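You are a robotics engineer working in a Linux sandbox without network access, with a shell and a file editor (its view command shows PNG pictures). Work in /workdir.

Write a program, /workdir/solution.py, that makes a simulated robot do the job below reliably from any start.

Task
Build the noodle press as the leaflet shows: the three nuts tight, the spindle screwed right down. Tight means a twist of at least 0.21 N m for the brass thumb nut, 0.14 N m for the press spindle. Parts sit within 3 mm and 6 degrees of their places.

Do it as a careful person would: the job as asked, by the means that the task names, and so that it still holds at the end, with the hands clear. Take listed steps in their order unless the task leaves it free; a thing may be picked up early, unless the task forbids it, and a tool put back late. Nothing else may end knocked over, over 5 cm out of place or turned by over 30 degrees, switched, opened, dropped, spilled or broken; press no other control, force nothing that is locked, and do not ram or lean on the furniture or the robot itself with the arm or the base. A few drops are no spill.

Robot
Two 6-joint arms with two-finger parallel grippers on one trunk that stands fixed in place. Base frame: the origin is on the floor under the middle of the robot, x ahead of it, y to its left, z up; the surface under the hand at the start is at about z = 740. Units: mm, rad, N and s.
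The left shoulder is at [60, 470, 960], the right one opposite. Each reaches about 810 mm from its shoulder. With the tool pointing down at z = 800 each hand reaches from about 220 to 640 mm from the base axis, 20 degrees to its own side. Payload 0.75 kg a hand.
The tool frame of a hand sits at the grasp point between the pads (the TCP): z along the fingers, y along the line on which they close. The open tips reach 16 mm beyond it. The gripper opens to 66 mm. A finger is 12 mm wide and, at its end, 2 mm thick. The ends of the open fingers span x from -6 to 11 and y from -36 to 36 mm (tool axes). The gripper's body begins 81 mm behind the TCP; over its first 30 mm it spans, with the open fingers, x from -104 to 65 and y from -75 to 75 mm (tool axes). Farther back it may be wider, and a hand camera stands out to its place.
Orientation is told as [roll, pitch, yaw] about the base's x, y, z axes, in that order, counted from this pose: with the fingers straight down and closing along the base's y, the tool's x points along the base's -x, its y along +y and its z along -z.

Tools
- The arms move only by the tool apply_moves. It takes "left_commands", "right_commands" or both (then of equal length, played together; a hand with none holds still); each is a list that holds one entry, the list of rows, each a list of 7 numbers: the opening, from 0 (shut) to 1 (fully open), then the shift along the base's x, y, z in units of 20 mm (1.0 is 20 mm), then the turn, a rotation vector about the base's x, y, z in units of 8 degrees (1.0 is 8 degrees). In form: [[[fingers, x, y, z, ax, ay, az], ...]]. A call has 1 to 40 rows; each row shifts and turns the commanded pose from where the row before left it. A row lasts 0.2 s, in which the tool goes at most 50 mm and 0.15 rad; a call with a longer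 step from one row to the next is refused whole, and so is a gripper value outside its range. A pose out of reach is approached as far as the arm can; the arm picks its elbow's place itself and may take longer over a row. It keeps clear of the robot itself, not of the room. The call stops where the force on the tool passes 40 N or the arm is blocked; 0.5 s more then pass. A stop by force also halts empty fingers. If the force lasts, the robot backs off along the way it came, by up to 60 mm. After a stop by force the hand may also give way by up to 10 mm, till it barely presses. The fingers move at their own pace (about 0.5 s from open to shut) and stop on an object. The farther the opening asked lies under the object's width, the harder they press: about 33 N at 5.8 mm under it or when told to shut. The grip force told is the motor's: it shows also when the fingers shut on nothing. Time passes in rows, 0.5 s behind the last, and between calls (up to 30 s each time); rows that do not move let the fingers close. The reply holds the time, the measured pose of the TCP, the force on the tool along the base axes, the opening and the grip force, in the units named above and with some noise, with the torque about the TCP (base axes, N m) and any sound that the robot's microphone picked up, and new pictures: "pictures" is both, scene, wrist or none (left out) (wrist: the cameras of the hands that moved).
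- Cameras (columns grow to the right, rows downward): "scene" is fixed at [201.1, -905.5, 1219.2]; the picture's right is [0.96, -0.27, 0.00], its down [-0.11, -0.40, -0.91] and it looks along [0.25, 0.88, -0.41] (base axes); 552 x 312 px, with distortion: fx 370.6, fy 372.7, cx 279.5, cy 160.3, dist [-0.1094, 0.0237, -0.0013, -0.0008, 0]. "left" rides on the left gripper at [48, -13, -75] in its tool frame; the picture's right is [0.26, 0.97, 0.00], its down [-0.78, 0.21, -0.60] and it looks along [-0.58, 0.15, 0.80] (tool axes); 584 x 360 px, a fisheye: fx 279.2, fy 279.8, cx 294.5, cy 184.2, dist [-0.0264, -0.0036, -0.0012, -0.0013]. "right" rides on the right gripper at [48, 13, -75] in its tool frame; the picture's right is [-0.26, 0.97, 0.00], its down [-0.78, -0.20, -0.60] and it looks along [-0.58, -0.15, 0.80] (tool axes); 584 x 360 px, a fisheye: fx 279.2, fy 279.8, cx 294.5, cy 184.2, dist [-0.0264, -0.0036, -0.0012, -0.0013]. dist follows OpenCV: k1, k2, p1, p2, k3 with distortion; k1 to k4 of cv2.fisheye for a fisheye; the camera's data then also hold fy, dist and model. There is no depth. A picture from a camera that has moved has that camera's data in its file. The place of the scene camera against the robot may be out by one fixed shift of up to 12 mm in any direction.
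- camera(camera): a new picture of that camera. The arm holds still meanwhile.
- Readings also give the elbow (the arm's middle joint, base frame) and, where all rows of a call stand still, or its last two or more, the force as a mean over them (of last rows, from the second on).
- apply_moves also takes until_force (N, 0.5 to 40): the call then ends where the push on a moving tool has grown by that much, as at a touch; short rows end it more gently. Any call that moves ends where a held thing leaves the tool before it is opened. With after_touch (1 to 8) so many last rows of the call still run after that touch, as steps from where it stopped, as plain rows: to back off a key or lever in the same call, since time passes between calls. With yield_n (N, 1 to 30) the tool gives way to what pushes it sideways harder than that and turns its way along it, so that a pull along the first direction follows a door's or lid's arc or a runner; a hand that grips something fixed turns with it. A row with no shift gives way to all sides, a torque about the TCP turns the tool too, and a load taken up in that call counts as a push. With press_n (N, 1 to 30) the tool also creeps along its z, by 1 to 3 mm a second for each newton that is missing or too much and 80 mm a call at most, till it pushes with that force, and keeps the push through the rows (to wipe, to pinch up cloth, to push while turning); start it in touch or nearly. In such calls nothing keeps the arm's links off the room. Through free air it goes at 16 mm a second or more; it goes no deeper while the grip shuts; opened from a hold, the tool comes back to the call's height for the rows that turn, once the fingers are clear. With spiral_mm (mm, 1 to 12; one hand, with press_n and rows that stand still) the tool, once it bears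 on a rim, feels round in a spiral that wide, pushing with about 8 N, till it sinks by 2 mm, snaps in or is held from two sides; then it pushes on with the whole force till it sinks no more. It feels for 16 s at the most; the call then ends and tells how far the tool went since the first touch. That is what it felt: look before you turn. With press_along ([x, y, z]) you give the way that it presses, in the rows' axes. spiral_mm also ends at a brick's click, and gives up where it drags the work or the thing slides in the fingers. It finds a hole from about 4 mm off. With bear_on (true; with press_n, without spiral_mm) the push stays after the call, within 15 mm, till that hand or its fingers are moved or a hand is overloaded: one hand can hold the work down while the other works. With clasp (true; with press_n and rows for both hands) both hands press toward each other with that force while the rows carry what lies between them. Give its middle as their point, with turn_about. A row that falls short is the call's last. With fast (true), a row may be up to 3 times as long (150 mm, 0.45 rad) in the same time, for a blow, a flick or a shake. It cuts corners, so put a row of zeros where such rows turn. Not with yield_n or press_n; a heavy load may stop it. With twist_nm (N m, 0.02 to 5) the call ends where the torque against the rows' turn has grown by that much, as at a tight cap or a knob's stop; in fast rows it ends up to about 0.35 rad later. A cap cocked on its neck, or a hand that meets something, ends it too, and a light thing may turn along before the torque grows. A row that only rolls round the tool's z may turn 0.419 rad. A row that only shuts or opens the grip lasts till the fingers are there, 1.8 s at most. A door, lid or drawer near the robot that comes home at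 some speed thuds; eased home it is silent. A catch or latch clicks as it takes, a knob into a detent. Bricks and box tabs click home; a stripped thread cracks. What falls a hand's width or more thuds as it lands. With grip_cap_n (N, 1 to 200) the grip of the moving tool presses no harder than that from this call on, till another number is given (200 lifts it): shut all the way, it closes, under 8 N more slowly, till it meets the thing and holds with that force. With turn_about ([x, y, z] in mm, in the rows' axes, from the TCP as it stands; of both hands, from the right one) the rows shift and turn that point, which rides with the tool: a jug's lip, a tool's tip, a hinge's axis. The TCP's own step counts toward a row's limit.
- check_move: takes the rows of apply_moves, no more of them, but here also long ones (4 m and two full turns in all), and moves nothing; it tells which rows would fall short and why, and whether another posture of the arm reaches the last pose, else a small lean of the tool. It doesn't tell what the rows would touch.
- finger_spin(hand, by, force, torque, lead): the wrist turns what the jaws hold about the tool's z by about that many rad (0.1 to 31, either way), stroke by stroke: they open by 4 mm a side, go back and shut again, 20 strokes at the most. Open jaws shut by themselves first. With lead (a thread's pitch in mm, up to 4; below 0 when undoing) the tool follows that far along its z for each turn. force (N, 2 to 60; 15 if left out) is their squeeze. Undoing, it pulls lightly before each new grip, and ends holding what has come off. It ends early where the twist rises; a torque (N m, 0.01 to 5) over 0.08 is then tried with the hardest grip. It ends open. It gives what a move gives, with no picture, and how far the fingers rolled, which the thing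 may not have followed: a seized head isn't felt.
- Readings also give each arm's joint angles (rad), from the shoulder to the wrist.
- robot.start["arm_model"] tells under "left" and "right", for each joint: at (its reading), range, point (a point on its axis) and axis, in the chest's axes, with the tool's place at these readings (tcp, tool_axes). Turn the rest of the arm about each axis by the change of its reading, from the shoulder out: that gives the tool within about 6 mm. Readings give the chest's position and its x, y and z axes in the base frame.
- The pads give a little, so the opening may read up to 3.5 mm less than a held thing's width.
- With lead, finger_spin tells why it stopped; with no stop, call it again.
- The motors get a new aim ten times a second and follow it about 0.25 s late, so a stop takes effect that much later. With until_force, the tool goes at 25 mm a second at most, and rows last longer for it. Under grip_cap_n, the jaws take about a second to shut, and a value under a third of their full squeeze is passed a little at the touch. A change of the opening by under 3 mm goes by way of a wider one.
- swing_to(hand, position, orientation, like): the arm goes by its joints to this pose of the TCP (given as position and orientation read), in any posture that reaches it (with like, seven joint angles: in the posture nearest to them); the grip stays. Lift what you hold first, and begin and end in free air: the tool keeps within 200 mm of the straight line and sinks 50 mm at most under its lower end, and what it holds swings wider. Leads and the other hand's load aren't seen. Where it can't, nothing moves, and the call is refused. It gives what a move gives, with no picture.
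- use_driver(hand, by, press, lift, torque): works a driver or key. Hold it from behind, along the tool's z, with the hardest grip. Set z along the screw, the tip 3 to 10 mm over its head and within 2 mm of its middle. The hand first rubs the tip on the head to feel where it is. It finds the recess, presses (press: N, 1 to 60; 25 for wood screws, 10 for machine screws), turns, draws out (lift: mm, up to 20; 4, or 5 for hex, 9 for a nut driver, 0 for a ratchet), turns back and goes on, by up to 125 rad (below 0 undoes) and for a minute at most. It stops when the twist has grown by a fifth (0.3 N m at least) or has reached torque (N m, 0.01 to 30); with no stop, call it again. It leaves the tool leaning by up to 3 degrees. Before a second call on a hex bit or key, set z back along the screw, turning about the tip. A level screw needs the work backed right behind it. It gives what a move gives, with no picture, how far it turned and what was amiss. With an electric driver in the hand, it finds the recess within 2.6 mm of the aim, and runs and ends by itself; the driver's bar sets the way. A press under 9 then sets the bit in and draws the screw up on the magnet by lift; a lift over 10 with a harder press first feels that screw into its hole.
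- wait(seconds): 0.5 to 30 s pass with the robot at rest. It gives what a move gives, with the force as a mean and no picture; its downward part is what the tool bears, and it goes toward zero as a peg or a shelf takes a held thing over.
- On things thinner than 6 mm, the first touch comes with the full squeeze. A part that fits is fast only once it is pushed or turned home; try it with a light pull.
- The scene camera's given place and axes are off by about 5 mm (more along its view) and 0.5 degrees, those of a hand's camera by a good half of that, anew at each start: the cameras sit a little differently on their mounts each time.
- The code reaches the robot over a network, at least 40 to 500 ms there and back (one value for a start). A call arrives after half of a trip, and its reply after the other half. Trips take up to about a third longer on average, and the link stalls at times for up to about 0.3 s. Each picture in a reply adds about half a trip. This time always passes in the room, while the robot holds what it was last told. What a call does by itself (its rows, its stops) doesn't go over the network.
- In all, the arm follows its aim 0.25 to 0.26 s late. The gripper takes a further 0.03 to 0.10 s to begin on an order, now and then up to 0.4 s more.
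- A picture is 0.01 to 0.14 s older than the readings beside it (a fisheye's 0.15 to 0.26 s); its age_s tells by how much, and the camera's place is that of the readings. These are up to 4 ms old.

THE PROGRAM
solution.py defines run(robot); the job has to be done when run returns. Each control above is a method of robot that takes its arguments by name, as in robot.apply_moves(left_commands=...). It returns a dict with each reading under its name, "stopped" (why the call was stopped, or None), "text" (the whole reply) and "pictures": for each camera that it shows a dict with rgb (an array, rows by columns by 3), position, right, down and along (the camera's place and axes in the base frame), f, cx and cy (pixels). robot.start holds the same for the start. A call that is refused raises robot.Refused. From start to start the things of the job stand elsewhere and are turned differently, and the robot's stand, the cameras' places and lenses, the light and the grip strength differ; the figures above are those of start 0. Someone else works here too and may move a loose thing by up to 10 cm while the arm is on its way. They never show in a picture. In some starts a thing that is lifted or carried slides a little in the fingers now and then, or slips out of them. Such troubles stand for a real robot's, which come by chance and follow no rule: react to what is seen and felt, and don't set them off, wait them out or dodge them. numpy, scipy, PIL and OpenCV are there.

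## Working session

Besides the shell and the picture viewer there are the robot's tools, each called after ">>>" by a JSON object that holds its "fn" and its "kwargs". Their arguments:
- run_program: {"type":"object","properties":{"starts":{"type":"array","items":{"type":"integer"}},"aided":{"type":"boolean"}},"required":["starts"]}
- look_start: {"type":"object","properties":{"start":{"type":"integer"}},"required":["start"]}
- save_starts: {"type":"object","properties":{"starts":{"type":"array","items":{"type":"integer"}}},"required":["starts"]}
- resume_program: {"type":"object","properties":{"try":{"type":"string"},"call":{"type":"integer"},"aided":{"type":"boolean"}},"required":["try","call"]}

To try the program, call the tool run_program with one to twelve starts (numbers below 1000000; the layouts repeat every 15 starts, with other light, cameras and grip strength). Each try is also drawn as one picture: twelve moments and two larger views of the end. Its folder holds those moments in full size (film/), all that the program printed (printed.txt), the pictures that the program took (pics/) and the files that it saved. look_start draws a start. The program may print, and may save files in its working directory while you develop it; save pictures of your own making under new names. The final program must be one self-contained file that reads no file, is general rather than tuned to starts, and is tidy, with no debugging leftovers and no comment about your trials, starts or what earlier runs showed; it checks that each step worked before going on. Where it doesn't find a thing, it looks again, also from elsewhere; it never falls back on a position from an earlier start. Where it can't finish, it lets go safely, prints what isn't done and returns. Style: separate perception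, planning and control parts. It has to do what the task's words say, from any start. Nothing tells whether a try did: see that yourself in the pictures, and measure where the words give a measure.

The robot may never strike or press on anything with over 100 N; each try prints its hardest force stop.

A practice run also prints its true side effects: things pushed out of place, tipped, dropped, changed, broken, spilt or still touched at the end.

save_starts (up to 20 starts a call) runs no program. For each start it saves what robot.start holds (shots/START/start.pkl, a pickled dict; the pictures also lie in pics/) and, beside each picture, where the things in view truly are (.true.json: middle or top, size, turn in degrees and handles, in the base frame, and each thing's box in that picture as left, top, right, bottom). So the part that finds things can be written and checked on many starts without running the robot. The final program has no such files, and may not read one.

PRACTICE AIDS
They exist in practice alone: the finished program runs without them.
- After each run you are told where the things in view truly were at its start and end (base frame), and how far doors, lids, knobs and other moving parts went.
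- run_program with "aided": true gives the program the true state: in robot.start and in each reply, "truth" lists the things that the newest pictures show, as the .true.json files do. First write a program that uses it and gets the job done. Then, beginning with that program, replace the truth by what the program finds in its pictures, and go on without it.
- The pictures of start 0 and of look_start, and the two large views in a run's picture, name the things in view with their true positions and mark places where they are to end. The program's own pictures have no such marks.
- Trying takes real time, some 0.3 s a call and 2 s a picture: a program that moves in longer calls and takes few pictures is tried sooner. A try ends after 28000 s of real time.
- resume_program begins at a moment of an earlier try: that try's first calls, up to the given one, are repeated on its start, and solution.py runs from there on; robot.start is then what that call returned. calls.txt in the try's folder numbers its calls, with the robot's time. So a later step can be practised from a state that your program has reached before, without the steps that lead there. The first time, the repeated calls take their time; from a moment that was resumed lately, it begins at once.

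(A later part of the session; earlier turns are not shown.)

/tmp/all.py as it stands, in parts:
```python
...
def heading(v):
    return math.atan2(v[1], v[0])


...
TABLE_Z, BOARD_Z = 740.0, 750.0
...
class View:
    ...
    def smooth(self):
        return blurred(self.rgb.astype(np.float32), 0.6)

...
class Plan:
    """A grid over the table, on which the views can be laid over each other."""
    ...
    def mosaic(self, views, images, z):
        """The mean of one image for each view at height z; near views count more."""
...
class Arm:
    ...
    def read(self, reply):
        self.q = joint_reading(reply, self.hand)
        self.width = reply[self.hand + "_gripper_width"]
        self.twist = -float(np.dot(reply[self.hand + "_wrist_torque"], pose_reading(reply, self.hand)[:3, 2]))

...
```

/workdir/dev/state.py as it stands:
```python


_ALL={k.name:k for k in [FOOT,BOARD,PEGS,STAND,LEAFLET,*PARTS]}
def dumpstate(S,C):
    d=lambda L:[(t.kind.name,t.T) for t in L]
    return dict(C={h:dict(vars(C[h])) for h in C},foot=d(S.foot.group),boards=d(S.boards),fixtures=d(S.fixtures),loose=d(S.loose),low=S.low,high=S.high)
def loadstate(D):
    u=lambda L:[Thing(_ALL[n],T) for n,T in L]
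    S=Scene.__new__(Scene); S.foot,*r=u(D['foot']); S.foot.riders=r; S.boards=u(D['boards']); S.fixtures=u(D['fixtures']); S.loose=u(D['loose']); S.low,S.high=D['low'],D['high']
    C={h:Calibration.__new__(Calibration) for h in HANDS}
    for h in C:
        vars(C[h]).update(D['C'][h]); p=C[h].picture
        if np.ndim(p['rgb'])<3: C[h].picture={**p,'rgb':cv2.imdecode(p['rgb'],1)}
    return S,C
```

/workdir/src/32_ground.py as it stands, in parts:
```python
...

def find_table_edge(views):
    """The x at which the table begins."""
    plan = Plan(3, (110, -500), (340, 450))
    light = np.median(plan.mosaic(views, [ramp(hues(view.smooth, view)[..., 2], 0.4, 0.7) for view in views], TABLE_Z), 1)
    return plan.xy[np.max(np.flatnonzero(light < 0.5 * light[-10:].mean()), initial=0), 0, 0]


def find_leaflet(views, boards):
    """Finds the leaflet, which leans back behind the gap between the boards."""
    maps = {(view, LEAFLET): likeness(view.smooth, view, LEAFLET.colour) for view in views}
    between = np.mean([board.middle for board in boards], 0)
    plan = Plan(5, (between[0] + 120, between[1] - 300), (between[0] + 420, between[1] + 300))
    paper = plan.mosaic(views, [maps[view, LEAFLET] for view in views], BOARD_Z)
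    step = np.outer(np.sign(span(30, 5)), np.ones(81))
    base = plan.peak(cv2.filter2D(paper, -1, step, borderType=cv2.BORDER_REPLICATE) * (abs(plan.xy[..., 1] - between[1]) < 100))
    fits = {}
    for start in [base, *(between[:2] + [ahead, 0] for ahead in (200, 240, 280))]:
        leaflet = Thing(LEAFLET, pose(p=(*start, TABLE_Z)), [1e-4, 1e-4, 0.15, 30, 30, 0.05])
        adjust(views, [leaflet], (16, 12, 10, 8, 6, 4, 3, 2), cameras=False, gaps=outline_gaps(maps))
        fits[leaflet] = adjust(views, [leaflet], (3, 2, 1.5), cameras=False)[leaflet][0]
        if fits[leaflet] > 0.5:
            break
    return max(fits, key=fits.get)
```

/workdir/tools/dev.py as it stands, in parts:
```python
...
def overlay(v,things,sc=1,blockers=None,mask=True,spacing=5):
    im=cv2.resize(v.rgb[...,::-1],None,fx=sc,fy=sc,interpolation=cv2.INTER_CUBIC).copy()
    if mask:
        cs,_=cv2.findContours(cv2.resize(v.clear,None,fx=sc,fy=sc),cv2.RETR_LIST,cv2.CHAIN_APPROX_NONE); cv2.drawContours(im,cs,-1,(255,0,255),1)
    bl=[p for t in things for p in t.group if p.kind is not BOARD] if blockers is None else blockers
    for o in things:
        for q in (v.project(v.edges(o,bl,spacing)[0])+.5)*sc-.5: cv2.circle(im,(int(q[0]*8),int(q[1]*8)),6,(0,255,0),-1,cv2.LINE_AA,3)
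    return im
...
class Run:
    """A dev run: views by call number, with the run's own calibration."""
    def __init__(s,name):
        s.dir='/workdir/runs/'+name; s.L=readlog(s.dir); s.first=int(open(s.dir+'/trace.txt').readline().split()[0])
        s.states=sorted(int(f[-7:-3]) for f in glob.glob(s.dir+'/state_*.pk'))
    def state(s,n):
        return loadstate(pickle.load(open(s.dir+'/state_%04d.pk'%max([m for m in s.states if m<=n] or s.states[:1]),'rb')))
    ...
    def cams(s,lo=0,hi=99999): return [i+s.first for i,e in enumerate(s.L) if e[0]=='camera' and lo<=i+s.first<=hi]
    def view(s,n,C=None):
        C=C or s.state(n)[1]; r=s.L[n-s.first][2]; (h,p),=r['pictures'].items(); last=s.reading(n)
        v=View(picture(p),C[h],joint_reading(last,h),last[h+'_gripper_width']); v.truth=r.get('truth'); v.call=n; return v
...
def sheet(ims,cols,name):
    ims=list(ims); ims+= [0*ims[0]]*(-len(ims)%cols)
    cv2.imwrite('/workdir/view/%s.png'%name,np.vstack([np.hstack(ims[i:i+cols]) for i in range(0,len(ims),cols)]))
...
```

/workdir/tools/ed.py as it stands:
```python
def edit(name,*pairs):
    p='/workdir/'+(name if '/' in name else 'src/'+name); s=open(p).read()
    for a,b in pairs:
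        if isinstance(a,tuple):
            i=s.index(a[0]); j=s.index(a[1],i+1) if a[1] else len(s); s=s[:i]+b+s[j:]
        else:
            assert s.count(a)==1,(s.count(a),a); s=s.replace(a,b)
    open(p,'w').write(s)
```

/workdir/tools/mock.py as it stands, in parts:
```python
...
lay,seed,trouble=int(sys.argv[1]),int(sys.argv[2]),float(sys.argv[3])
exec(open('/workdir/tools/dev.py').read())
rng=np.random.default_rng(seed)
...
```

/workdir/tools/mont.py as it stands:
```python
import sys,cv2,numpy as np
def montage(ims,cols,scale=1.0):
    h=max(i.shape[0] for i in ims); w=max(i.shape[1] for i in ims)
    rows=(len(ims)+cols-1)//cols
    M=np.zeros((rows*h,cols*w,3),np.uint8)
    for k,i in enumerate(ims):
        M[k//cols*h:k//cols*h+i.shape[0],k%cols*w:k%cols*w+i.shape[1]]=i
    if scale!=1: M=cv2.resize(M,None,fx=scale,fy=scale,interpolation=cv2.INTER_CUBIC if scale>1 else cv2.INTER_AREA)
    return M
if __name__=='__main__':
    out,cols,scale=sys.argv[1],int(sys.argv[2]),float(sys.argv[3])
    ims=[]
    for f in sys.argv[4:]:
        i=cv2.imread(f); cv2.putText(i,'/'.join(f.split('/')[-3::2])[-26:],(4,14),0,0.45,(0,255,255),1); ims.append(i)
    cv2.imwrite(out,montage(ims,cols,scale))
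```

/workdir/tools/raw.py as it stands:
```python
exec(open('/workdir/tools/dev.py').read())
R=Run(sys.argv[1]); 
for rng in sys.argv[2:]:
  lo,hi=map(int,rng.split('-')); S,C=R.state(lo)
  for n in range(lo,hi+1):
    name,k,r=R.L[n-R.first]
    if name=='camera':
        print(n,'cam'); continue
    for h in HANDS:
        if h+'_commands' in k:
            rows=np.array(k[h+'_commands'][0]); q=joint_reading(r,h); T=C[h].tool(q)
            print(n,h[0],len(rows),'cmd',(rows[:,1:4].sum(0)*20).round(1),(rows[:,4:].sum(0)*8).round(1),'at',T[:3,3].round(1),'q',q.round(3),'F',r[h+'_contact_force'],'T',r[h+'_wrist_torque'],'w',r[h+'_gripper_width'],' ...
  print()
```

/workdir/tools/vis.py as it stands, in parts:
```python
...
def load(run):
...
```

```bash
cd /workdir; for s in 105 106 107 109 110 112 113 114 116 117 118 119; do echo "== $s"; grep -E "CHAOS|SETBACK|END" runs/023_start$s/trace.txt | cut -c1-150; done
```

```text
== 105
   0    0.0 CHAOS ['brass cup', 'brass cup', 'short black sleeve', 'brass thumb nut', 'press spindle'] False
 188  466.2 CHAOS dropped brass cup at (447.1,-312.5,886.6) row 10
 188  466.2 !! SETBACK dropped on purpose
 207  514.8 CHAOS dropped brass cup at (359.7,8.6,985.1) row 17
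 207  514.8 !! SETBACK dropped on purpose
 220  564.6 !! SETBACK the brass cup does not lie as it did
 288  730.0 CHAOS dropped short black sleeve at (390.9,71.0,944.9) row 11
 288  730.0 !! SETBACK dropped on purpose
 420 1091.2 CHAOS dropped brass thumb nut at (319.6,7.4,989.0) row 13
 420 1091.2 !! SETBACK dropped on purpose
 567 1443.1 CHAOS dropped press spindle at (356.6,4.5,1049.8) row 12
 567 1443.1 !! SETBACK dropped on purpose
 606 1540.6 !! SETBACK not found: press spindle
 639 1629.0 !! SETBACK not found: press spindle
 672 1718.2 !! SETBACK not found: press spindle
 705 1805.4 !! SETBACK not found: press spindle
 742 1932.8 END cpu 449 rss 264
== 106
   0    0.0 CHAOS ['piston', 'blue bridge', 'piston', 'brass thumb nut', 'press spindle'] True
 206  446.2 !! SETBACK the right arm was stopped in row 10 (right hand): the held thing left the tool; the commanded pose is now the measured one
 311  678.2 CHAOS dropped piston at (387.1,40.7,987.3) row 18
 311  678.2 !! SETBACK dropped on purpose
 324  711.4 !! SETBACK the piston does not lie as it did
 342  761.2 !! SETBACK the fingers missed the piston
 354  795.4 !! SETBACK the piston does not lie as it did
 395  902.2 !! SETBACK the piston does not lie as it did
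 409  945.0 END cpu 156 rss 252
== 107
   0    0.0 CHAOS ['short black sleeve', 'piston', 'brass cup', 'brass thumb nut', 'press spindle'] False
 198  435.5 !! SETBACK the red cup holder has swung too far in the fingers
 199  441.6 !! SETBACK the left arm was stopped in row 24 (left hand): the held thing left the tool; the commanded pose is now the measured one
 220  492.9 !! SETBACK the left arm was stopped in row 4 (left hand): the held thing left the tool; the commanded pose is now the measured one
 238  538.9 !! SETBACK the left arm was stopped in row 17 (left hand): the held thing left the tool; the commanded pose is now the measured one
 284  648.0 CHAOS dropped brass cup at (325.6,-156.2,956.9) row 8
 284  648.0 !! SETBACK dropped on purpose
 322  733.4 CHAOS dropped piston at (445.2,77.6,944.8) row 18
 322  733.4 !! SETBACK dropped on purpose
 364  819.4 CHAOS dropped short black sleeve at (382.8,23.8,946.6) row 10
 364  819.4 !! SETBACK dropped on purpose
 430  984.3 !! SETBACK the left arm was stopped in row 11 (left hand): the held thing left the tool; the commanded pose is now the measured one
 507 1164.7 CHAOS dropped brass thumb nut at (413.9,69.0,896.6) row 10
 507 1164.7 !! SETBACK dropped on purpose
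 683 1551.5 CHAOS dropped press spindle at (463.5,-129.9,952.7) row 13
 683 1551.5 !! SETBACK dropped on purpose
 721 1629.7 !! SETBACK no way to take the press spindle to its place
 754 1707.7 !! SETBACK no way to take the press spindle to its place
 787 1758.3 !! SETBACK no way to take the press spindle to its place
 820 1809.3 !! SETBACK no way to take the press spindle to its place
 859 1870.9 END cpu 258 rss 269
== 109
   0    0.0 CHAOS ['catch dish', 'piston', 'blue bridge', 'brass thumb nut'] True
  27   41.1 !! SETBACK not found: long steel sleeve
  72  162.2 CHAOS dropped piston at (343.5,160.4,833.5) row 6
  72  162.2 !! SETBACK dropped on purpose
 126  277.6 CHAOS dropped catch dish at (416.9,-220.8,911.6) row 18
 126  277.6 !! SETBACK dropped on purpose
 255  580.8 !! SETBACK the red cup holder does not lie as it did
 434  972.8 CHAOS dropped blue bridge at (442.8,-97.3,937.8) row 11
 434  972.8 !! SETBACK dropped on purpose
 471 1065.0 !! SETBACK a pose lies out of reach
 491 1111.0 !! SETBACK a pose lies out of reach
 513 1161.0 !! SETBACK a pose lies out of reach
 534 1212.5 !! SETBACK a pose lies out of reach
 556 1260.0 !! SETBACK a pose lies out of reach
 574 1299.4 END cpu 173 rss 253
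== 110
   0    0.0 CHAOS ['catch dish', 'long steel sleeve', 'catch dish', 'brass thumb nut', 'press spindle'] False
  52  137.1 CHAOS dropped long steel sleeve at (301.9,-19.7,829.9) row 4
  52  137.1 !! SETBACK dropped on purpose
  98  251.2 CHAOS dropped catch dish at (353.3,-120.9,928.3) row 18
  98  251.2 !! SETBACK dropped on purpose
 437 1066.3 CHAOS dropped brass thumb nut at (294.9,-119.4,928.5) row 14
 437 1066.3 !! SETBACK dropped on purpose
 539 1352.5 !! SETBACK the brass thumb nut has swung too far in the fingers
 583 1482.5 !! SETBACK the right arm was stopped in row 24 (right hand): the force on the tool passed its limit at 47 N (the readings are from after t
 696 1745.2 CHAOS dropped press spindle at (352.7,-163.7,965.0) row 12
 696 1745.2 !! SETBACK dropped on purpose
 734 1829.0 !! SETBACK not found: press spindle
 769 1953.4 END cpu 336 rss 264
== 112
   0    0.0 CHAOS ['blue bridge', 'long steel sleeve', 'catch dish', 'brass thumb nut', 'press spindle'] False
  68  165.9 CHAOS dropped catch dish at (451.4,-200.0,878.8) row 12
  68  165.9 !! SETBACK dropped on purpose
 110  272.1 CHAOS dropped long steel sleeve at (385.3,7.4,958.7) row 10
 110  272.1 !! SETBACK dropped on purpose
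 148  347.6 !! SETBACK not found: long steel sleeve
 226  532.8 !! SETBACK not found: long steel sleeve
 256  581.5 !! SETBACK not found: long steel sleeve
 289  654.4 !! SETBACK not found: long steel sleeve
 322  724.2 !! SETBACK not found: long steel sleeve
 355  798.0 !! SETBACK not found: long steel sleeve
 394  908.1 END cpu 249 rss 246
== 113
   0    0.0 CHAOS ['long steel sleeve', 'brass cup', 'catch dish', 'brass thumb nut', 'press spindle'] False
  49  144.4 CHAOS dropped catch dish at (421.1,-248.5,859.9) row 9
  49  144.4 !! SETBACK dropped on purpose
  87  253.8 CHAOS dropped long steel sleeve at (381.4,33.3,956.6) row 10
  87  253.8 !! SETBACK dropped on purpose
 196  546.4 !! SETBACK the left arm was stopped in row 15 (left hand): the held thing left the tool; the commanded pose is now the measured one
 240  668.7 CHAOS dropped brass cup at (381.8,-37.2,1001.8) row 16
 240  668.7 !! SETBACK dropped on purpose
 278  770.9 !! SETBACK not found: brass cup
 311  867.2 !! SETBACK not found: brass cup
 344  963.7 !! SETBACK not found: brass cup
 377 1060.4 !! SETBACK not found: brass cup
 416 1197.7 END cpu 320 rss 261
== 114
   0    0.0 CHAOS ['short black sleeve', 'catch dish', 'blue bridge', 'brass thumb nut', 'press spindle'] True
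  66  162.8 CHAOS dropped catch dish at (361.4,-266.6,912.8) row 15
  66  162.8 !! SETBACK dropped on purpose
 260  603.9 CHAOS dropped short black sleeve at (382.5,2.3,921.6) row 9
 260  603.9 !! SETBACK dropped on purpose
 376  899.7 CHAOS dropped blue bridge at (522.7,-257.1,900.6) row 10
 376  899.7 !! SETBACK dropped on purpose
 386  925.2 !! SETBACK no way to take the blue bridge to its place
 442 1045.4 !! SETBACK a pose lies out of reach
 463 1094.4 !! SETBACK a pose lies out of reach
 485 1154.3 !! SETBACK a pose lies out of reach
 503 1196.2 !! SETBACK the brass thumb nut does not lie as it did
 519 1239.4 !! SETBACK a pose lies out of reach
 537 1278.3 END cpu 140 rss 248
== 116
   0    0.0 CHAOS ['piston', 'long steel sleeve', 'catch dish', 'brass thumb nut', 'press spindle'] False
  46  121.2 !! SETBACK the catch dish does not lie as it did
  65  166.2 CHAOS dropped catch dish at (512.2,-302.9,853.5) row 8
  65  166.2 !! SETBACK dropped on purpose
  94  238.0 !! SETBACK the catch dish does not sit in its place
 113  285.1 CHAOS dropped long steel sleeve at (375.4,-7.0,958.4) row 9
 113  285.1 !! SETBACK dropped on purpose
 230  588.8 !! SETBACK the right arm was stopped in row 16 (right hand): the held thing left the tool; the commanded pose is now the measured one
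 272  691.8 CHAOS dropped piston at (393.5,51.4,973.2) row 7
 272  691.8 !! SETBACK dropped on purpose
 361  903.0 !! SETBACK the short black sleeve did not stay where it was set down
 399  974.4 !! SETBACK not found: short black sleeve
 432 1053.8 !! SETBACK not found: short black sleeve
 465 1129.4 !! SETBACK not found: short black sleeve
 498 1204.2 !! SETBACK not found: short black sleeve
 537 1305.2 END cpu 235 rss 252
== 117
   0    0.0 CHAOS ['brass cup', 'brass cup', 'long steel sleeve', 'brass thumb nut', 'press spindle'] True
  30   82.0 !! SETBACK the long steel sleeve does not lie as it did
  48  120.5 CHAOS dropped long steel sleeve at (404.8,-251.7,826.0) row 9
  48  120.5 !! SETBACK dropped on purpose
 142  344.4 !! SETBACK the long steel sleeve does not lie as it did
 245  601.3 CHAOS dropped brass cup at (367.3,-129.0,972.4) row 11
 245  601.3 !! SETBACK dropped on purpose
 264  652.6 CHAOS dropped brass cup at (387.8,-220.4,971.4) row 8
 264  652.6 !! SETBACK dropped on purpose
 282  701.9 !! SETBACK the fingers missed the brass cup
 432 1044.3 !! SETBACK a pose lies out of reach
 454 1093.5 !! SETBACK a pose lies out of reach
 475 1139.6 !! SETBACK a pose lies out of reach
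 498 1199.8 !! SETBACK a pose lies out of reach
 519 1249.1 !! SETBACK a pose lies out of reach
 537 1291.5 END cpu 138 rss 247
== 118
   0    0.0 CHAOS ['piston', 'catch dish', 'long steel sleeve', 'brass thumb nut', 'press spindle'] False
  34   95.8 CHAOS dropped piston at (333.5,-156.7,867.5) row 11
  34   95.8 !! SETBACK dropped on purpose
  51  137.9 !! SETBACK the right arm was stopped in row 9 (right hand): the held thing left the tool; the commanded pose is now the measured one
  72  193.8 CHAOS dropped long steel sleeve at (465.2,-304.5,1054.4) row 14
  72  193.8 !! SETBACK dropped on purpose
 133  342.1 CHAOS dropped catch dish at (508.8,-313.3,880.6) row 8
 133  342.1 !! SETBACK dropped on purpose
 136  347.9 END cpu 52 rss 246
== 119
   0    0.0 CHAOS ['short black sleeve', 'catch dish', 'red cup holder', 'brass thumb nut'] False
  50  125.5 CHAOS dropped short black sleeve at (313.0,-9.7,899.0) row 18
  50  125.5 !! SETBACK dropped on purpose
 101  255.5 CHAOS dropped catch dish at (386.0,-135.9,1013.9) row 12
 101  255.5 !! SETBACK dropped on purpose
 111  272.4 !! SETBACK no way to take the catch dish to its place
 141  320.7 !! SETBACK no way to take the catch dish to its place
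 147  334.0 END cpu 54 rss 247
```

```bash
cd /workdir; python tools/tr.py 023_start116 300-372 | cut -c1-190; python tools/raw.py 023_start116 350-362 | cut -c1-260
```

```text
300 769s held 0.66 piston (337,-65.1,869.2) t1.0 err(3,2.9,0.2) t2 slid (0.1,-0.3,-0.1)(0.2,0,0.1)
300 769s track 0.70 foot (337.7,-66.4,814.5) t0.6 err(2.7,3.6,0.5) t0
300 769s track 0.77 cup (337.3,-66.2,818.5) t3.6 err(3.3,2.8,0.5) t0
300 769s seat gap (0.1,-1,-42.4)(0.1,0.4,0) miss (-0.2,1.1,5.3)(-0.5,-0.3,0.2) w14.9
300 769s entered
303 774s let go, miss (0.3,-1.3,4)(-0.5,-0.3,0.1) w14.9
306 777s track 0.68 foot (337.6,-67,814.6) t0.3 err(2.6,3,0.6) t0
306 777s seated 0.61 piston (337.8,-67.8,828.2) t0.7 err(3.8,3.2,0.2) t0 gap (0.3,-1.2,1.3)(-0.4,0.6,0)
306 777s state, cpu 112
306 777s CARRY left short (332,93.1,772.1) t0.0 err(3,2.1,0.1) t0 lean 12>12 w18 to (374,-7,821) drop 0
309 789s track 0.65 short (333.3,92.9,771.3) t0.0 err(4.3,1.9,-0.7) t0
312 796s close True w17.5 miss (0.8,-1.5,1.4)(-0.5,-0.7,0.2)
313 801s enter
314 801s held 0.56 short (371.6,-5.4,933.9) t1.9 err(3.6,3.6,0.9) t1 slid (1.4,0.3,-2.2)(-0.5,-0.8,0.1)
314 801s track 0.66 foot (338.3,-67.1,814.2) t0.1 err(3.3,2.9,0.2) t0
314 801s seat gap (2.1,-0.6,-90.8)(1.1,1.5,0) miss (-0.9,-0.5,4.4)(-0.6,-0.4,0.2) w17.5
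318 812s push, miss (0.7,-0.9,-0.2)(-0.2,-0.1,0.1)
319 814s wiggle, miss (0,-0.1,4.9)(-0.5,-0.3,-0.3)
321 818s held 0.50 short (373.6,-5.5,905.1) t3.5 err(3.6,3.5,1.1) t2 slid (-1.1,-0.3,-0.2)(0.4,-2.5,-0.1)
321 818s track 0.68 foot (338.2,-67,814.4) t0.1 err(3.2,3,0.4) t0
321 818s seat gap (-0.1,0.4,-61.9)(3.1,1.8,0) miss (-0.4,0.9,4.4)(-0.8,-0.5,-0.3) w17.5
321 818s entered
322 820s wiggle, miss (-0.1,0.2,7.7)(-0.9,-0.5,-0.3)
323 824s wiggle, miss (-0.5,0.3,8.1)(-0.9,-0.5,-0.2)
328 833s let go, miss (0,-0.7,4.9)(-0.7,-0.4,-0.4) w17.4
331 836s track 0.67 foot (338.3,-67.2,814.5) t0.1 err(3.3,2.8,0.5) t0
331 836s seated 0.38 short (375.3,-8.1,842.7) t0.5 err(4.3,2.9,-0.3) t0 gap (1.1,-1.3,-0.6)(0.4,0.1,0)
331 836s state, cpu 115
331 836s CARRY left short (307.7,148.5,771.9) t0.0 err(2.7,2.5,-0.1) t0 lean 12>12 w18 to (268,-67,821) drop 0
333 842s track 0.59 short (309.4,148.2,771.2) t0.0 err(4.4,2.2,-0.8) t0
337 851s close True w17.1 miss (1.4,-0.4,0.7)(-0.2,-0.3,0)
338 856s enter
339 856s held 0.60 short (268.1,-65.1,931.2) t1.1 err(4.1,1.9,0.2) t1 slid (1.2,0.1,-2)(0.1,0.3,0)
339 856s track 0.63 foot (338.8,-66.9,814.5) t0.3 err(3.8,3.1,0.5) t0
339 856s seat gap (0.7,-0.2,-87.5)(0.5,-0.6,0) miss (0.9,0.2,1.8)(-0.8,0.6,0.1) w17.1
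340 860s push, miss (0.4,0.2,0.1)(0,0.2,0.1)
342 862s held 0.57 short (268.7,-65.7,903.5) t0.8 err(3.7,2.3,0.5) t1 slid (0,0.1,-0.1)(-0.1,-0.2,0)
342 862s track 0.66 foot (338.8,-67,814.8) t0.3 err(3.8,3,0.8) t0
342 862s seat gap (-0.3,0.4,-59.5)(0.8,0.1,0) miss (0,-0.6,2.4)(-0.6,0.1,0) w17.1
342 862s entered
346 869s let go, miss (-0.1,-0.5,2.4)(-0.7,0.2,-0.2) w17.1
349 872s track 0.66 foot (338.7,-67.3,815.2) t0.0 err(3.7,2.7,1.2) t0
349 872s seated 0.44 short (268.9,-67.5,842.6) t0.5 err(4.9,1.5,-0.4) t0 gap (0.8,-1.6,-1.4)(-0.1,-0.4,0)
349 872s state, cpu 118
349 872s CARRY left short (329.3,337.4,762.5) t0.0 err(2.3,3.4,0.5) t0 lean 0>0 w18 to (246,59,740) DOWN drop 0
351 882s track 0.55 short (330.5,336.8,761.2) t0.0 err(3.5,2.8,-0.8) t0
354 889s close True w17.3 miss (0.1,0.8,-0.5)(0,-0.4,0)
356 894s held 0.48 short (245.4,61,787.9) t0.9 err(3.4,2,0.9) t1 slid (0,0,-3.1)(0.1,-0.5,0)
358 899s let go, miss (1,-1.1,3.6)(-0.5,-0.2,0) w17.3
361 903s track 0.00 short (246.3,59.4,762.5) t0.0 err(-17.7,128.4,-80.5) t0
361 903s !! SETBACK the short did not stay where it was set down
361 903s RECOVER [246.2 59.4 740. ]
371 918s track 0.54 foot (339.2,-68.3,814.7) t0.1 err(4.2,1.7,0.7) t0
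371 918s track 0.53 dish (338.4,-68.4,765.2) t1.5 err(4.4,0.6,1.2) t0
371 918s track 0.01 short (246.3,59.4,762.5) t0.0 err(-17.7,128.4,-80.5) t0
371 918s hint 00 short (367.8,-135.8,842.6) t7.2 err(103.8,-66.8,-0.4) t0 gap (-3.4,-2.4,-0.7)(4.2,-5.9,0.1)
350 l 26 cmd [  62.6  404.1 -101.8] [10.9  8.7 49.5] at [332.3 335.5 816.3] q [0.44 0.17 2.27 0.07 0.72 0.05] F [0.9, -0.9, -0.2] T [0.05, 0.03, 0.01] w 40.1 
351 cam
352 l 9 cmd [ 1.1  0.4 -1.4] [-0.3  0.4  0.2] at [333.2 336.8 814.7] q [0.43 0.18 2.27 0.08 0.72 0.04] F [-0.8, 0.8, 0.3] T [-0.04, 0.0, 0.03] w 40.1 
353 l 8 cmd [ -2.4   3.1 -41.9] [0.8 0.5 0.4] at [333.3 336.7 776.7] q [0.43 0.29 2.29 0.08 0.58 0.04] F [0.7, -0.7, 0.8] T [0.02, 0.02, -0.02] w 40.1 
354 l 1 cmd [0. 0. 0.] [0. 0. 0.] at [333.5 336.6 776.5] q [0.43 0.29 2.29 0.08 0.58 0.04] F [0.5, 0.3, 5.5] T [0.09, 0.15, -0.04] w 17.3 
355 l 24 cmd [ -84.2 -281.6   36.9] [ -2.7   0.  -42.2] at [247.1  58.2 801.7] q [ 1.11  0.56  1.65  0.1   0.95 -0.01] F [0.5, -0.4, -1.5] T [0.01, 0.01, -0.03] w 17.3 
356 cam
357 l 9 cmd [  1.1  -2.  -13.9] [ 0.7 -0.3  0.1] at [248.3  56.5 788. ] q [1.11 0.6  1.64 0.09 0.93 0.  ] F [0.1, -1.2, -1.0] T [0.03, 0.0, 0.01] w 17.3 
358 l 7 cmd [ -0.4   1.7 -20.1] [0.6 0.1 0.1] at [248.9  55.4 776.9] q [1.11 0.62 1.64 0.09 0.9  0.  ] F [-0.3, 3.1, 6.1] T [0.0, 0.0, -0.04] w 17.3 
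359 l 1 cmd [0. 0. 0.] [0. 0. 0.] at [248.2  56.2 774.4] q [1.11 0.63 1.64 0.09 0.9  0.  ] F [-1.4, 1.8, 1.1] T [0.01, -0.04, -0.01] w 32.3 
360 l 7 cmd [ 1.1 -4.9 54.8] [-1.5 -0.4 -0.4] at [248.8  56.1 816.4] q [1.11 0.55 1.62 0.09 1.   0.01] F [-0.3, 0.8, -2.3] T [-0.07, -0.01, -0.02] w 32.3 
361 cam
362 l 1 cmd [0. 0. 0.] [0. 0. 0.] at [249.4  55.  817. ] q [1.11 0.55 1.61 0.09 1.   0.01] F [0.3, -0.7, -3.0] T [0.02, 0.08, 0.03] w 42.3 
```

```bash
cd /workdir; for a in "105 205-232" "109 250-266" "116 40-57" "117 20-41" "117 136-153" "114 495-514"; do set -- $a; echo "== $1"; python tools/tr.py 023_start$1 $2 | grep -v known | cut -c1-170; done
```

```text
== 105
207 514s CHAOS dropped cup at (359.7,8.6,985.1) row 17
207 514s !! SETBACK dropped on purpose
207 514s RECOVER [ 413. -338. 775.]
218 542s track 0.57 foot (359.7,9.3,815.8) t0.2 err(4.7,7.3,1.8) t0
218 542s track 0.43 dish (360.2,9.6,764.3) t1.1 err(4.2,6.6,0.3) t0
218 542s track 0.62 nut (385.2,173.6,757) t0.0 err(2.2,7.6,0) t0
218 542s hint 0.36 cup (356,10.6,834.3) t9.7 err(6,3.6,-3.7) t36 gap (-2.3,-1.2,16.7)(-9.3,-2.9,-0.1)
218 542s state, cpu 92
218 542s CARRY left cup (356,10.6,834.3) t9.7 err(6,3.6,-3.7) t36 lean 11>12 w55 to (360,8,793) drop 5
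220 564s track 0.35 cup (352.9,16.1,835.1) t10.0 err(2.9,9.1,-2.9) t36
220 564s !! SETBACK the cup does not lie as it did
220 564s RECOVER [356. 10.6 834.3]
230 585s track 0.64 foot (359.4,9.1,815.1) t0.2 err(4.4,7.1,1.1) t0
230 585s track 0.55 dish (358.3,11.4,765.6) t0.7 err(2.3,8.4,1.6) t0
230 585s track 0.63 nut (385.2,173.4,757.1) t0.0 err(2.2,7.4,0.1) t0
230 585s track 0.40 cup (351.3,13.8,835.6) t11.2 err(1.3,6.8,-2.4) t36
230 585s state, cpu 97
230 585s CARRY left cup (351.3,13.8,835.6) t11.2 err(1.3,6.8,-2.4) t36 lean 11>0 w55 to (359,8,793) drop 5
232 600s track 0.47 cup (348.5,19.2,835.8) t12.1 err(-1.5,12.2,-2.2) t36
== 109
252 571s track 0.67 foot (375.4,-33.6,814.5) t0.7 err(-2.6,-2.6,0.5) t0
252 571s seated 0.43 long (409,-96.2,785) t0.4 err(-3,-3.2,2) t0 gap (-0.7,-0.5,1.5)(0.4,-0.2,0)
252 571s state, cpu 111
252 571s CARRY left holder (552.4,307,754.5) t0.0 err(0.5,2.5,0.5) t0 lean 12>12 w10 to (375,-34,813) drop 0
255 580s track 0.05 holder (552.4,307,754.5) t0.0 err(51.8,10.4,0.5) t0
255 580s !! SETBACK the holder does not lie as it did
255 580s RECOVER [552.4 307. 754.5]
265 604s track 0.66 nut (517.5,211.2,758.7) t0.0 err(-0.5,2.2,1.7) t0
265 604s track 0.57 nut (609.1,132.8,752) t20.3 err(-0.9,1.8,2) t19
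265 604s hint 0.01 holder (372.2,-32.2,808) t1.2 err(-128.4,-328.8,54) t0 gap (-3.1,1.4,-8.7)(0.6,-1.1,-2)
265 604s state, cpu 115
265 604s CARRY left holder (500.6,299.3,754) t0.0 err(0.1,2.7,0) t0 lean 0>1 w10 to (375,-34,813) drop 0
== 116
40 105s pulled (-165.3,-30.8,0) of (-168,-32,0)
43 109s track 0.59 foot (339,-67.7,814.6) t0.2 err(4,2.3,0.6) t0
43 109s state, cpu 30
43 109s CARRY right dish (401.7,-462.1,761.5) t0.0 err(5.7,0.9,0.5) t0 lean 27>27 w3 to (339,-68,753) drop 0
46 121s track 0.07 dish (401.7,-462.1,761.5) t0.0 err(-67.3,-25.1,0.5) t0
46 121s !! SETBACK the dish does not lie as it did
46 121s RECOVER [ 401.7 -462.1 761.5]
56 140s track 0.60 cup (332.8,-298,775.5) t0.0 err(3.8,1,0.5) t0
56 140s hint 0.19 dish (337.5,-68.1,757.3) t11.8 err(-131.5,368.9,-3.7) t0 gap (-2,1.8,-6.9)(11.1,3.5,0.1)
56 140s state, cpu 34
56 140s CARRY right dish (475.1,-436.9,761.5) t0.0 err(6.1,0.1,0.5) t0 lean 27>27 w3 to (339,-68,753) drop 0
== 117
27 42s state, cpu 33
27 42s CARRY right long (380.5,-88.6,770) t0.0 err(-1.5,-2.6,0) t0 lean 0>0 w18 to (403,-254,750) DOWN drop 0
30 82s track 0.36 long (380.7,-89.5,770.5) t0.0 err(-1.3,-3.5,0.5) t0
30 82s !! SETBACK the long does not lie as it did
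30 82s RECOVER [380.5 -88.6 770. ]
40 102s track 0.67 foot (527.6,-93.6,815.1) t0.2 err(-0.4,-2.6,1.1) t0
40 102s track 0.63 long (312.2,-80.7,771.2) t0.0 err(-1.8,-2.7,1.2) t0
40 102s track 0.63 long (380.3,-88.9,771.2) t0.0 err(-1.7,-2.9,1.2) t0
40 102s track 0.56 short (351.3,-6.5,749.8) t88.8 err(-1.7,-2.5,0.8) t90
40 102s track 0.62 nut (448.5,65.2,758.9) t0.0 err(-1.5,-1.8,1.9) t0
40 102s state, cpu 36
40 102s CARRY right long (312.2,-80.7,771.2) t0.0 err(-1.8,-2.7,1.2) t0 lean 12>12 w18 to (403,-254,750) DOWN drop 0
== 117
137 334s let go, miss (0.1,-0.2,2.4)(0.2,0,0.2) w17.4
140 337s track 0.75 foot (356.3,-99.9,814.4) t0.3 err(-0.7,-2.9,0.4) t0
140 337s seated 0.44 long (288.9,-79,783.6) t0.2 err(-1.1,-3,0.6) t0 gap (-0.2,-0.7,0.9)(0.1,-0.2,0)
140 337s state, cpu 53
140 337s CARRY right long (393.2,-215.8,770) t0.0 err(23.2,6.2,0) t0 lean 12>12 w18 to (371,-169,753) drop 15
142 344s track 0.12 long (393.2,-215.8,770) t0.0 err(23.2,6.2,0) t0
142 344s !! SETBACK the long does not lie as it did
142 344s RECOVER [ 393.2 -215.8 770. ]
152 368s track 0.65 foot (355.7,-100,814.4) t0.0 err(-1.3,-3,0.4) t0
152 368s track 0.81 dish (354.8,-98.4,765.5) t0.6 err(-2.2,-3.4,1.5) t0
152 368s track 0.71 cup (343.3,-334.6,775.8) t0.0 err(-1.7,-4.6,0.8) t0
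152 368s track 0.65 spindle (516.3,-280.2,783.1) t0.0 err(-0.7,-3.2,1.1) t0
152 368s track 0.65 short (272.8,-213.3,762.9) t0.0 err(-2.2,-3.3,0.9) t0
152 368s hint 0.11 long (413.5,-53.4,773) t6.5 err(123.5,22.6,-10) t0 gap (3.2,-2.8,-9.8)(-3.7,5.4,0.1)
152 368s hint 0.10 long (375.7,-168.6,769.8) t6.6 err(5.7,53.4,-0.2) t0 gap (2.9,2.1,-12.9)(3.6,5.5,-0.1)
152 368s state, cpu 58
152 368s CARRY left long (434.2,196.9,780) t0.0 err(-1.8,-1.1,0) t0 lean 24>24 w18 to (407,-53,753) drop 10
== 114
501 1189s track 0.60 nut (491.1,188.8,757.4) t0.0 err(2.1,-1.2,0.4) t0
501 1189s track 0.58 nut (462.6,108.3,757.9) t0.0 err(2.6,-1.7,0.9) t0
501 1189s track 0.65 nut (483,278.6,757.6) t0.0 err(3,-1.4,0.6) t0
501 1189s state, cpu 134
501 1189s CARRY left nut (483,278.6,757.6) t0.0 err(3,-1.4,0.6) t0 lean 24>24 w28 to (410,-60,883) drop 0
503 1196s track 0.00 nut (483,278.6,757.6) t0.0 err(-79,29.6,0.6) t0
503 1196s !! SETBACK the nut does not lie as it did
503 1196s RECOVER [483. 278.6 757.6]
513 1220s track 0.61 nut (490.1,189.1,758.7) t0.0 err(1.1,-0.9,1.7) t0
513 1220s track 0.55 nut (462.2,109,758.4) t0.0 err(2.2,-1,1.4) t0
513 1220s hint 0.00 nut (408.3,-59.5,895.5) t9.1 err(-51.7,-169.5,138.5) t0 gap (-0.8,2,4.7)(8.3,-4.1,0)
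513 1220s hint 0.00 nut (289.7,-80.7,884) t1.4 err(-170.3,-190.7,127) t0 gap (-0.1,2.7,-6.9)(-1.1,0.6,0)
513 1220s hint 0.00 nut (369.4,-172.9,883.4) t10.0 err(-90.6,-282.9,126.4) t0 gap (0.1,1.8,-7.8)(-9.1,-3.8,0)
513 1220s state, cpu 137
513 1220s CARRY left nut (490.1,189.1,758.7) t0.0 err(1.1,-0.9,1.7) t0 lean 12>12 w28 to (290,-84,883) drop 0
```

```bash
cd /workdir; export OPENBLAS_NUM_THREADS=1; cat > /tmp/v.py <<'EOF'
exec(open('/workdir/tools/dev.py').read())
R=Run('023_start116'); S,C=R.state(349); print(S.low,S.high,[b.T[:3,3] for b in S.boards],[np.degrees(heading(b.T[:3,0])) for b in S.boards])
for n in (351,356,361,364):
    if n in R.cams(): print(n,[(t['name'],t['centre'],t['tilt']) for t in R.view(n,C).truth if 'short' in t['name'] or 'board' in t['name']])
for n in range(357,366): print(n,R.L[n][2].get('text','')[-200:].replace('\n',' | ') if 'heard' in R.L[n][2].get('text','') else '')
sheet([overlay(R.view(n,C),S.boards,1,mask=False) for n in R.cams(351,366)[:4]],2,'a')
EOF
python /tmp/v.py
```

```text
[ 212.  -720.6] [780.  519.4] [array([458.34, 170.6 , 740.03]), array([ 454.89, -371.8 ,  740.  ])] [np.float64(0.17584826188268182), np.float64(-2.776788966119068)]
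351 [('short black sleeve', [264.0, -69.0, 843.0], 0), ('short black sleeve', [371.0, -11.0, 843.0], 0), ('short black sleeve', [327.0, 334.0, 762.0], 0)]
356 [('short black sleeve', [264.0, -69.0, 843.0], 0), ('short black sleeve', [371.0, -11.0, 843.0], 0), ('short black sleeve', [242.0, 59.0, 787.0], 1)]
361 [('short black sleeve', [264.0, -69.0, 843.0], 0), ('short black sleeve', [371.0, -11.0, 843.0], 0), ('short black sleeve', [446.0, 82.0, 13.0], 98)]
357 
358 
359 
360 w: [28.0, -475.0, 1264.1] | left joints allow a turn about the tool's z of: [2.967, -2.967] | chest position: [-0.1, 0.0, 960.1] | chest axes: [[1.0, 0.0, 0.0], [0.0, 1.0, 0.0], [0.0, 0.0, 1.0]] | heard: thud
361 
362 
363 
364 
365 
```

View /workdir/view/a.png

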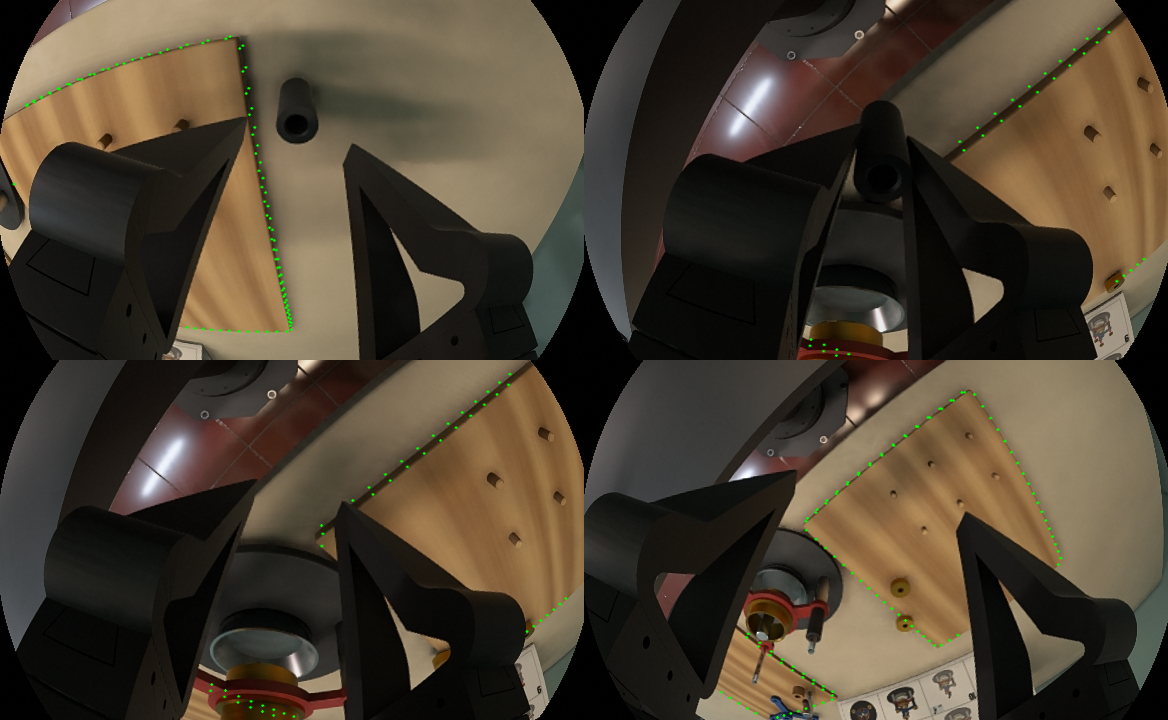

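```bash
cd /workdir; export OPENBLAS_NUM_THREADS=1; cat > /tmp/v.py <<'EOF'
exec(open('/workdir/tools/dev.py').read())
rows=[]
for d in sorted(glob.glob('/workdir/runs/019_*')+glob.glob('/workdir/runs/02[123]_*')):
    n=sorted(glob.glob(d+'/state_*.pk'))[0]; D=pickle.load(open(n,'rb')); s=int(d.split('start')[1])
    rows.append((s%15,s,D['low'][0],[round(b[1][0,3]) for b in D['boards']]))
for k in range(15): print(k,[(r[1],round(r[2]),r[3]) for r in rows if r[0]==k])
ims=[]
for name in ('023_start116','022_start101','021_start86','023_start110','023_start107','023_start112'):
    R=Run(name); S,C=R.state(0); V=[R.view(n,C) for n in R.cams(0,27)]
    plan=Plan(1.5,(110,-500),(340,450))
    im=np.dstack([plan.mosaic(V,[v.smooth[...,c]/v.white for v in V],TABLE_Z) for c in (2,1,0)])
    im=np.clip(im*230,0,255).astype(np.uint8); i=int((S.low[0]-110)/1.5); im[i,::4]=(0,255,0); cv2.putText(im,name,(4,16),0,.5,(0,255,255),1); ims.append(im)
sheet(ims,2,'a')
EOF
python /tmp/v.py
```

```text
0 [(60, 245, [456, 437]), (75, 245, [455, 435]), (105, 245, [456, 436])]
1 [(61, 242, [457, 453]), (76, 239, [457, 452]), (91, 242, [457, 453]), (106, 242, [457, 452])]
2 [(62, 194, [407, 383]), (92, 191, [406, 383]), (107, 194, [407, 383])]
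3 [(63, 242, [455, 459]), (93, 242, [453, 459])]
4 [(64, 239, [459, 439]), (79, 239, [458, 439]), (94, 239, [458, 438]), (109, 239, [458, 439])]
5 [(65, 239, [453, 437]), (80, 239, [453, 437]), (95, 239, [453, 438]), (110, 239, [453, 438])]
6 [(81, 194, [405, 412])]
7 [(67, 287, [503, 500]), (82, 287, [504, 501]), (97, 290, [503, 501]), (112, 287, [503, 500])]
8 [(68, 188, [403, 401]), (83, 188, [404, 402]), (98, 188, [404, 401]), (113, 188, [404, 401])]
9 [(69, 242, [456, 448]), (84, 242, [457, 449]), (99, 242, [457, 449]), (114, 242, [457, 449])]
10 [(70, 245, [457, 438]), (100, 245, [457, 438])]
11 [(86, 218, [459, 455]), (101, 245, [459, 457]), (116, 212, [458, 455])]
12 [(87, 239, [454, 431]), (102, 242, [454, 431]), (117, 239, [454, 431])]
13 [(73, 245, [459, 461]), (88, 218, [461, 461]), (103, 248, [461, 461]), (118, 248, [461, 462])]
14 [(74, 245, [450, 458]), (104, 245, [450, 457]), (119, 245, [450, 457])]
```

View /workdir/view/a.png

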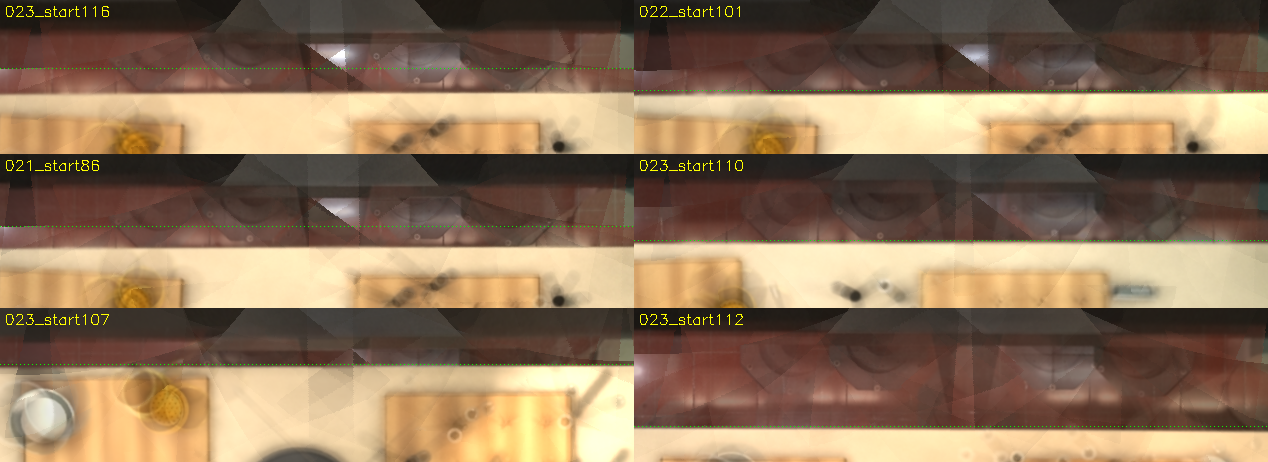

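```bash
cd /workdir; export OPENBLAS_NUM_THREADS=1; cat > /tmp/e.py <<'EOF'
exec(open('/workdir/tools/ed.py').read())
edit('32_ground.py',
(('def find_table_edge','def find_leaflet'),'''def find_table_edge(views):
    """The x at which the table begins: where the light rises most sharply all along."""
    plan = Plan(3, (110, -500), (340, 450))
    light = plan.mosaic(views, [np.minimum(view.smooth[..., 1] / view.white, 1) for view in views], TABLE_Z)
    return plan.xy[np.argmax(np.median(light[3:] - light[:-3], 1)) + 1, 0, 0]


'''))
EOF
python /tmp/e.py; cat > /tmp/v.py <<'EOF'
exec(open('/workdir/tools/dev.py').read())
rows=[]
for d in sorted(glob.glob('/workdir/runs/019_*')+glob.glob('/workdir/runs/02[123]_*')):
    R=Run(os.path.basename(d)); S,C=R.state(0); V=[R.view(n,C) for n in R.cams(0,27)]; s=int(d.split('start')[1])
    plan = Plan(3, (110, -500), (340, 450))
    light = plan.mosaic(V, [np.minimum(view.smooth[..., 1] / view.white, 1) for view in V], TABLE_Z)
    r=np.median(light[3:] - light[:-3], 1); i=r.argmax(); o=r.copy(); o[max(0,i-4):i+5]=0
    rows.append((s%15,s,find_table_edge(V),'%.2f/%.2f'%(r.max(),o.max())))
for k in range(15): print(k,[(r[1],round(r[2]),r[3]) for r in rows if r[0]==k])
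EOF
python /tmp/v.py
```

```text
0 [(60, 251, '0.51/0.02'), (75, 245, '0.47/0.03'), (105, 248, '0.49/0.03')]
1 [(61, 245, '0.58/0.03'), (76, 245, '0.55/0.03'), (91, 245, '0.55/0.03'), (106, 242, '0.52/0.04')]
2 [(62, 194, '0.54/0.01'), (92, 197, '0.42/0.05'), (107, 197, '0.47/0.02')]
3 [(63, 245, '0.58/0.04'), (93, 245, '0.59/0.03')]
4 [(64, 242, '0.54/0.03'), (79, 242, '0.54/0.03'), (94, 242, '0.61/0.04'), (109, 242, '0.61/0.02')]
5 [(65, 242, '0.55/0.04'), (80, 242, '0.58/0.04'), (95, 239, '0.54/0.03'), (110, 242, '0.54/0.04')]
6 [(81, 194, '0.44/0.02')]
7 [(67, 290, '0.68/0.04'), (82, 290, '0.61/0.04'), (97, 290, '0.67/0.04'), (112, 290, '0.61/0.04')]
8 [(68, 191, '0.50/0.05'), (83, 191, '0.70/0.01'), (98, 191, '0.60/0.03'), (113, 191, '0.67/0.01')]
9 [(69, 242, '0.56/0.04'), (84, 245, '0.62/0.03'), (99, 245, '0.52/0.05'), (114, 245, '0.52/0.04')]
10 [(70, 245, '0.59/0.04'), (100, 248, '0.56/0.04')]
11 [(86, 248, '0.54/0.05'), (101, 248, '0.60/0.03'), (116, 248, '0.53/0.06')]
12 [(87, 242, '0.53/0.04'), (102, 242, '0.65/0.02'), (117, 242, '0.59/0.04')]
13 [(73, 248, '0.57/0.04'), (88, 251, '0.54/0.06'), (103, 251, '0.56/0.04'), (118, 248, '0.55/0.02')]
14 [(74, 245, '0.54/0.04'), (104, 245, '0.63/0.04'), (119, 245, '0.63/0.03')]
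```

```bash
cd /workdir; python tools/tr.py 023_start106 311-409 | grep -v -E "known|track 0\.[5-9]. (short|nut|foot|dish|spindle|bridge)" | cut -c1-170
```

```text
311 678s CHAOS dropped piston at (387.1,40.7,987.3) row 18
311 678s !! SETBACK dropped on purpose
311 678s RECOVER [362.2 177.7 781. ]
321 696s hint 0.38 piston (380.4,-28.7,861.9) t0.8 err(-106.6,-166.7,100.9) t97 gap (0.2,0.1,34.9)(-0.2,-0.8,0)
321 696s state, cpu 91
321 696s CARRY right piston (380.4,-28.7,861.9) t0.8 err(-106.6,-166.7,100.9) t97 lean 12>12 w16 to (381,-29,796) drop 5
324 711s track 0.25 piston (378.5,-31,866.3) t1.6 err(-108.5,-169,105.3) t97
324 711s !! SETBACK the piston does not lie as it did
324 711s RECOVER [380.4 -28.7 861.9]
334 733s track 0.43 short (275.7,85.8,762.2) t0.0 err(-1.3,2.8,0.2) t0
334 733s track 0.28 piston (380.6,-29.9,863.6) t2.2 err(-106.4,-167.9,102.6) t97
334 733s hint 0.30 piston (380.6,-28.8,862.6) t1.0 err(-106.4,-166.8,101.6) t97 gap (0,-0.8,35.6)(-0.9,-0.4,0)
334 733s state, cpu 101
334 733s CARRY right piston (380.6,-28.8,862.6) t1.0 err(-106.4,-166.8,101.6) t97 lean 11>12 w16 to (381,-28,796) drop 10
336 750s track 0.43 piston (380.4,-27.1,865.5) t1.4 err(-106.6,-165.1,104.5) t97
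340 758s close False w0.0 miss (0.9,1.1,2.8)(-0.2,-0.3,-0.3)
340 758s let go, miss (0.9,1.1,2.8)(-0.2,-0.3,-0.3) w0.0
342 761s !! SETBACK the fingers missed the piston
342 761s RECOVER [380.6 -28.8 862.6]
352 779s track 0.41 short (275.7,85.8,762.2) t0.0 err(-1.3,2.8,0.2) t0
352 779s track 0.31 piston (379.8,-27.5,862.9) t2.2 err(-107.2,-165.5,101.9) t97
352 779s hint 0.28 piston (380.2,-27.9,861.9) t1.0 err(-106.8,-165.9,100.9) t97 gap (-0.5,0.1,34.9)(-1,-0.4,0)
352 779s state, cpu 111
352 779s CARRY right piston (380.2,-27.9,861.9) t1.0 err(-106.8,-165.9,100.9) t97 lean 23>24 w16 to (381,-28,796) drop 5
354 795s track 0.31 piston (377.8,-31.2,865.8) t1.5 err(-109.2,-169.2,104.8) t97
354 795s !! SETBACK the piston does not lie as it did
354 795s RECOVER [380.2 -27.9 861.9]
364 817s track 0.41 short (275.8,85.9,762.6) t0.0 err(-1.2,2.9,0.6) t0
364 817s track 0.28 piston (380.6,-30.9,864.5) t2.6 err(-106.4,-168.9,103.5) t97
364 817s hint 0.28 piston (380.7,-28.9,862.8) t0.3 err(-106.3,-166.9,101.8) t97 gap (0,-0.6,35.8)(0,-0.3,0)
392 870s hint 0.34 piston (380,-28.6,861.9) t1.8 err(-107,-166.6,100.9) t97 gap (-0.8,0,34.9)(0.3,1.7,0)
392 870s state, cpu 143
392 870s CARRY right piston (380,-28.6,861.9) t1.8 err(-107,-166.6,100.9) t97 lean 2>0 w16 to (380,-28,796) drop 5
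395 902s track 0.31 piston (380.5,-31.4,863.1) t3.2 err(-106.5,-169.4,102.1) t97
395 902s !! SETBACK the piston does not lie as it did
395 902s RECOVER [380. -28.6 861.9]
406 927s track 0.43 short (275.9,85.8,762.4) t0.0 err(-1.1,2.8,0.4) t0
406 927s track 0.49 spindle (478,-172,782.8) t0.0 err(2,3,0.8) t0
406 927s track 0.31 piston (381.4,-29.2,863) t1.8 err(-105.6,-167.2,102) t97
406 927s hint 0.30 piston (380.9,-29.2,863) t0.6 err(-106.1,-167.2,102) t97 gap (0.1,-0.5,36)(0.5,-0.3,0)
409 945s END cpu 156 rss 252
```

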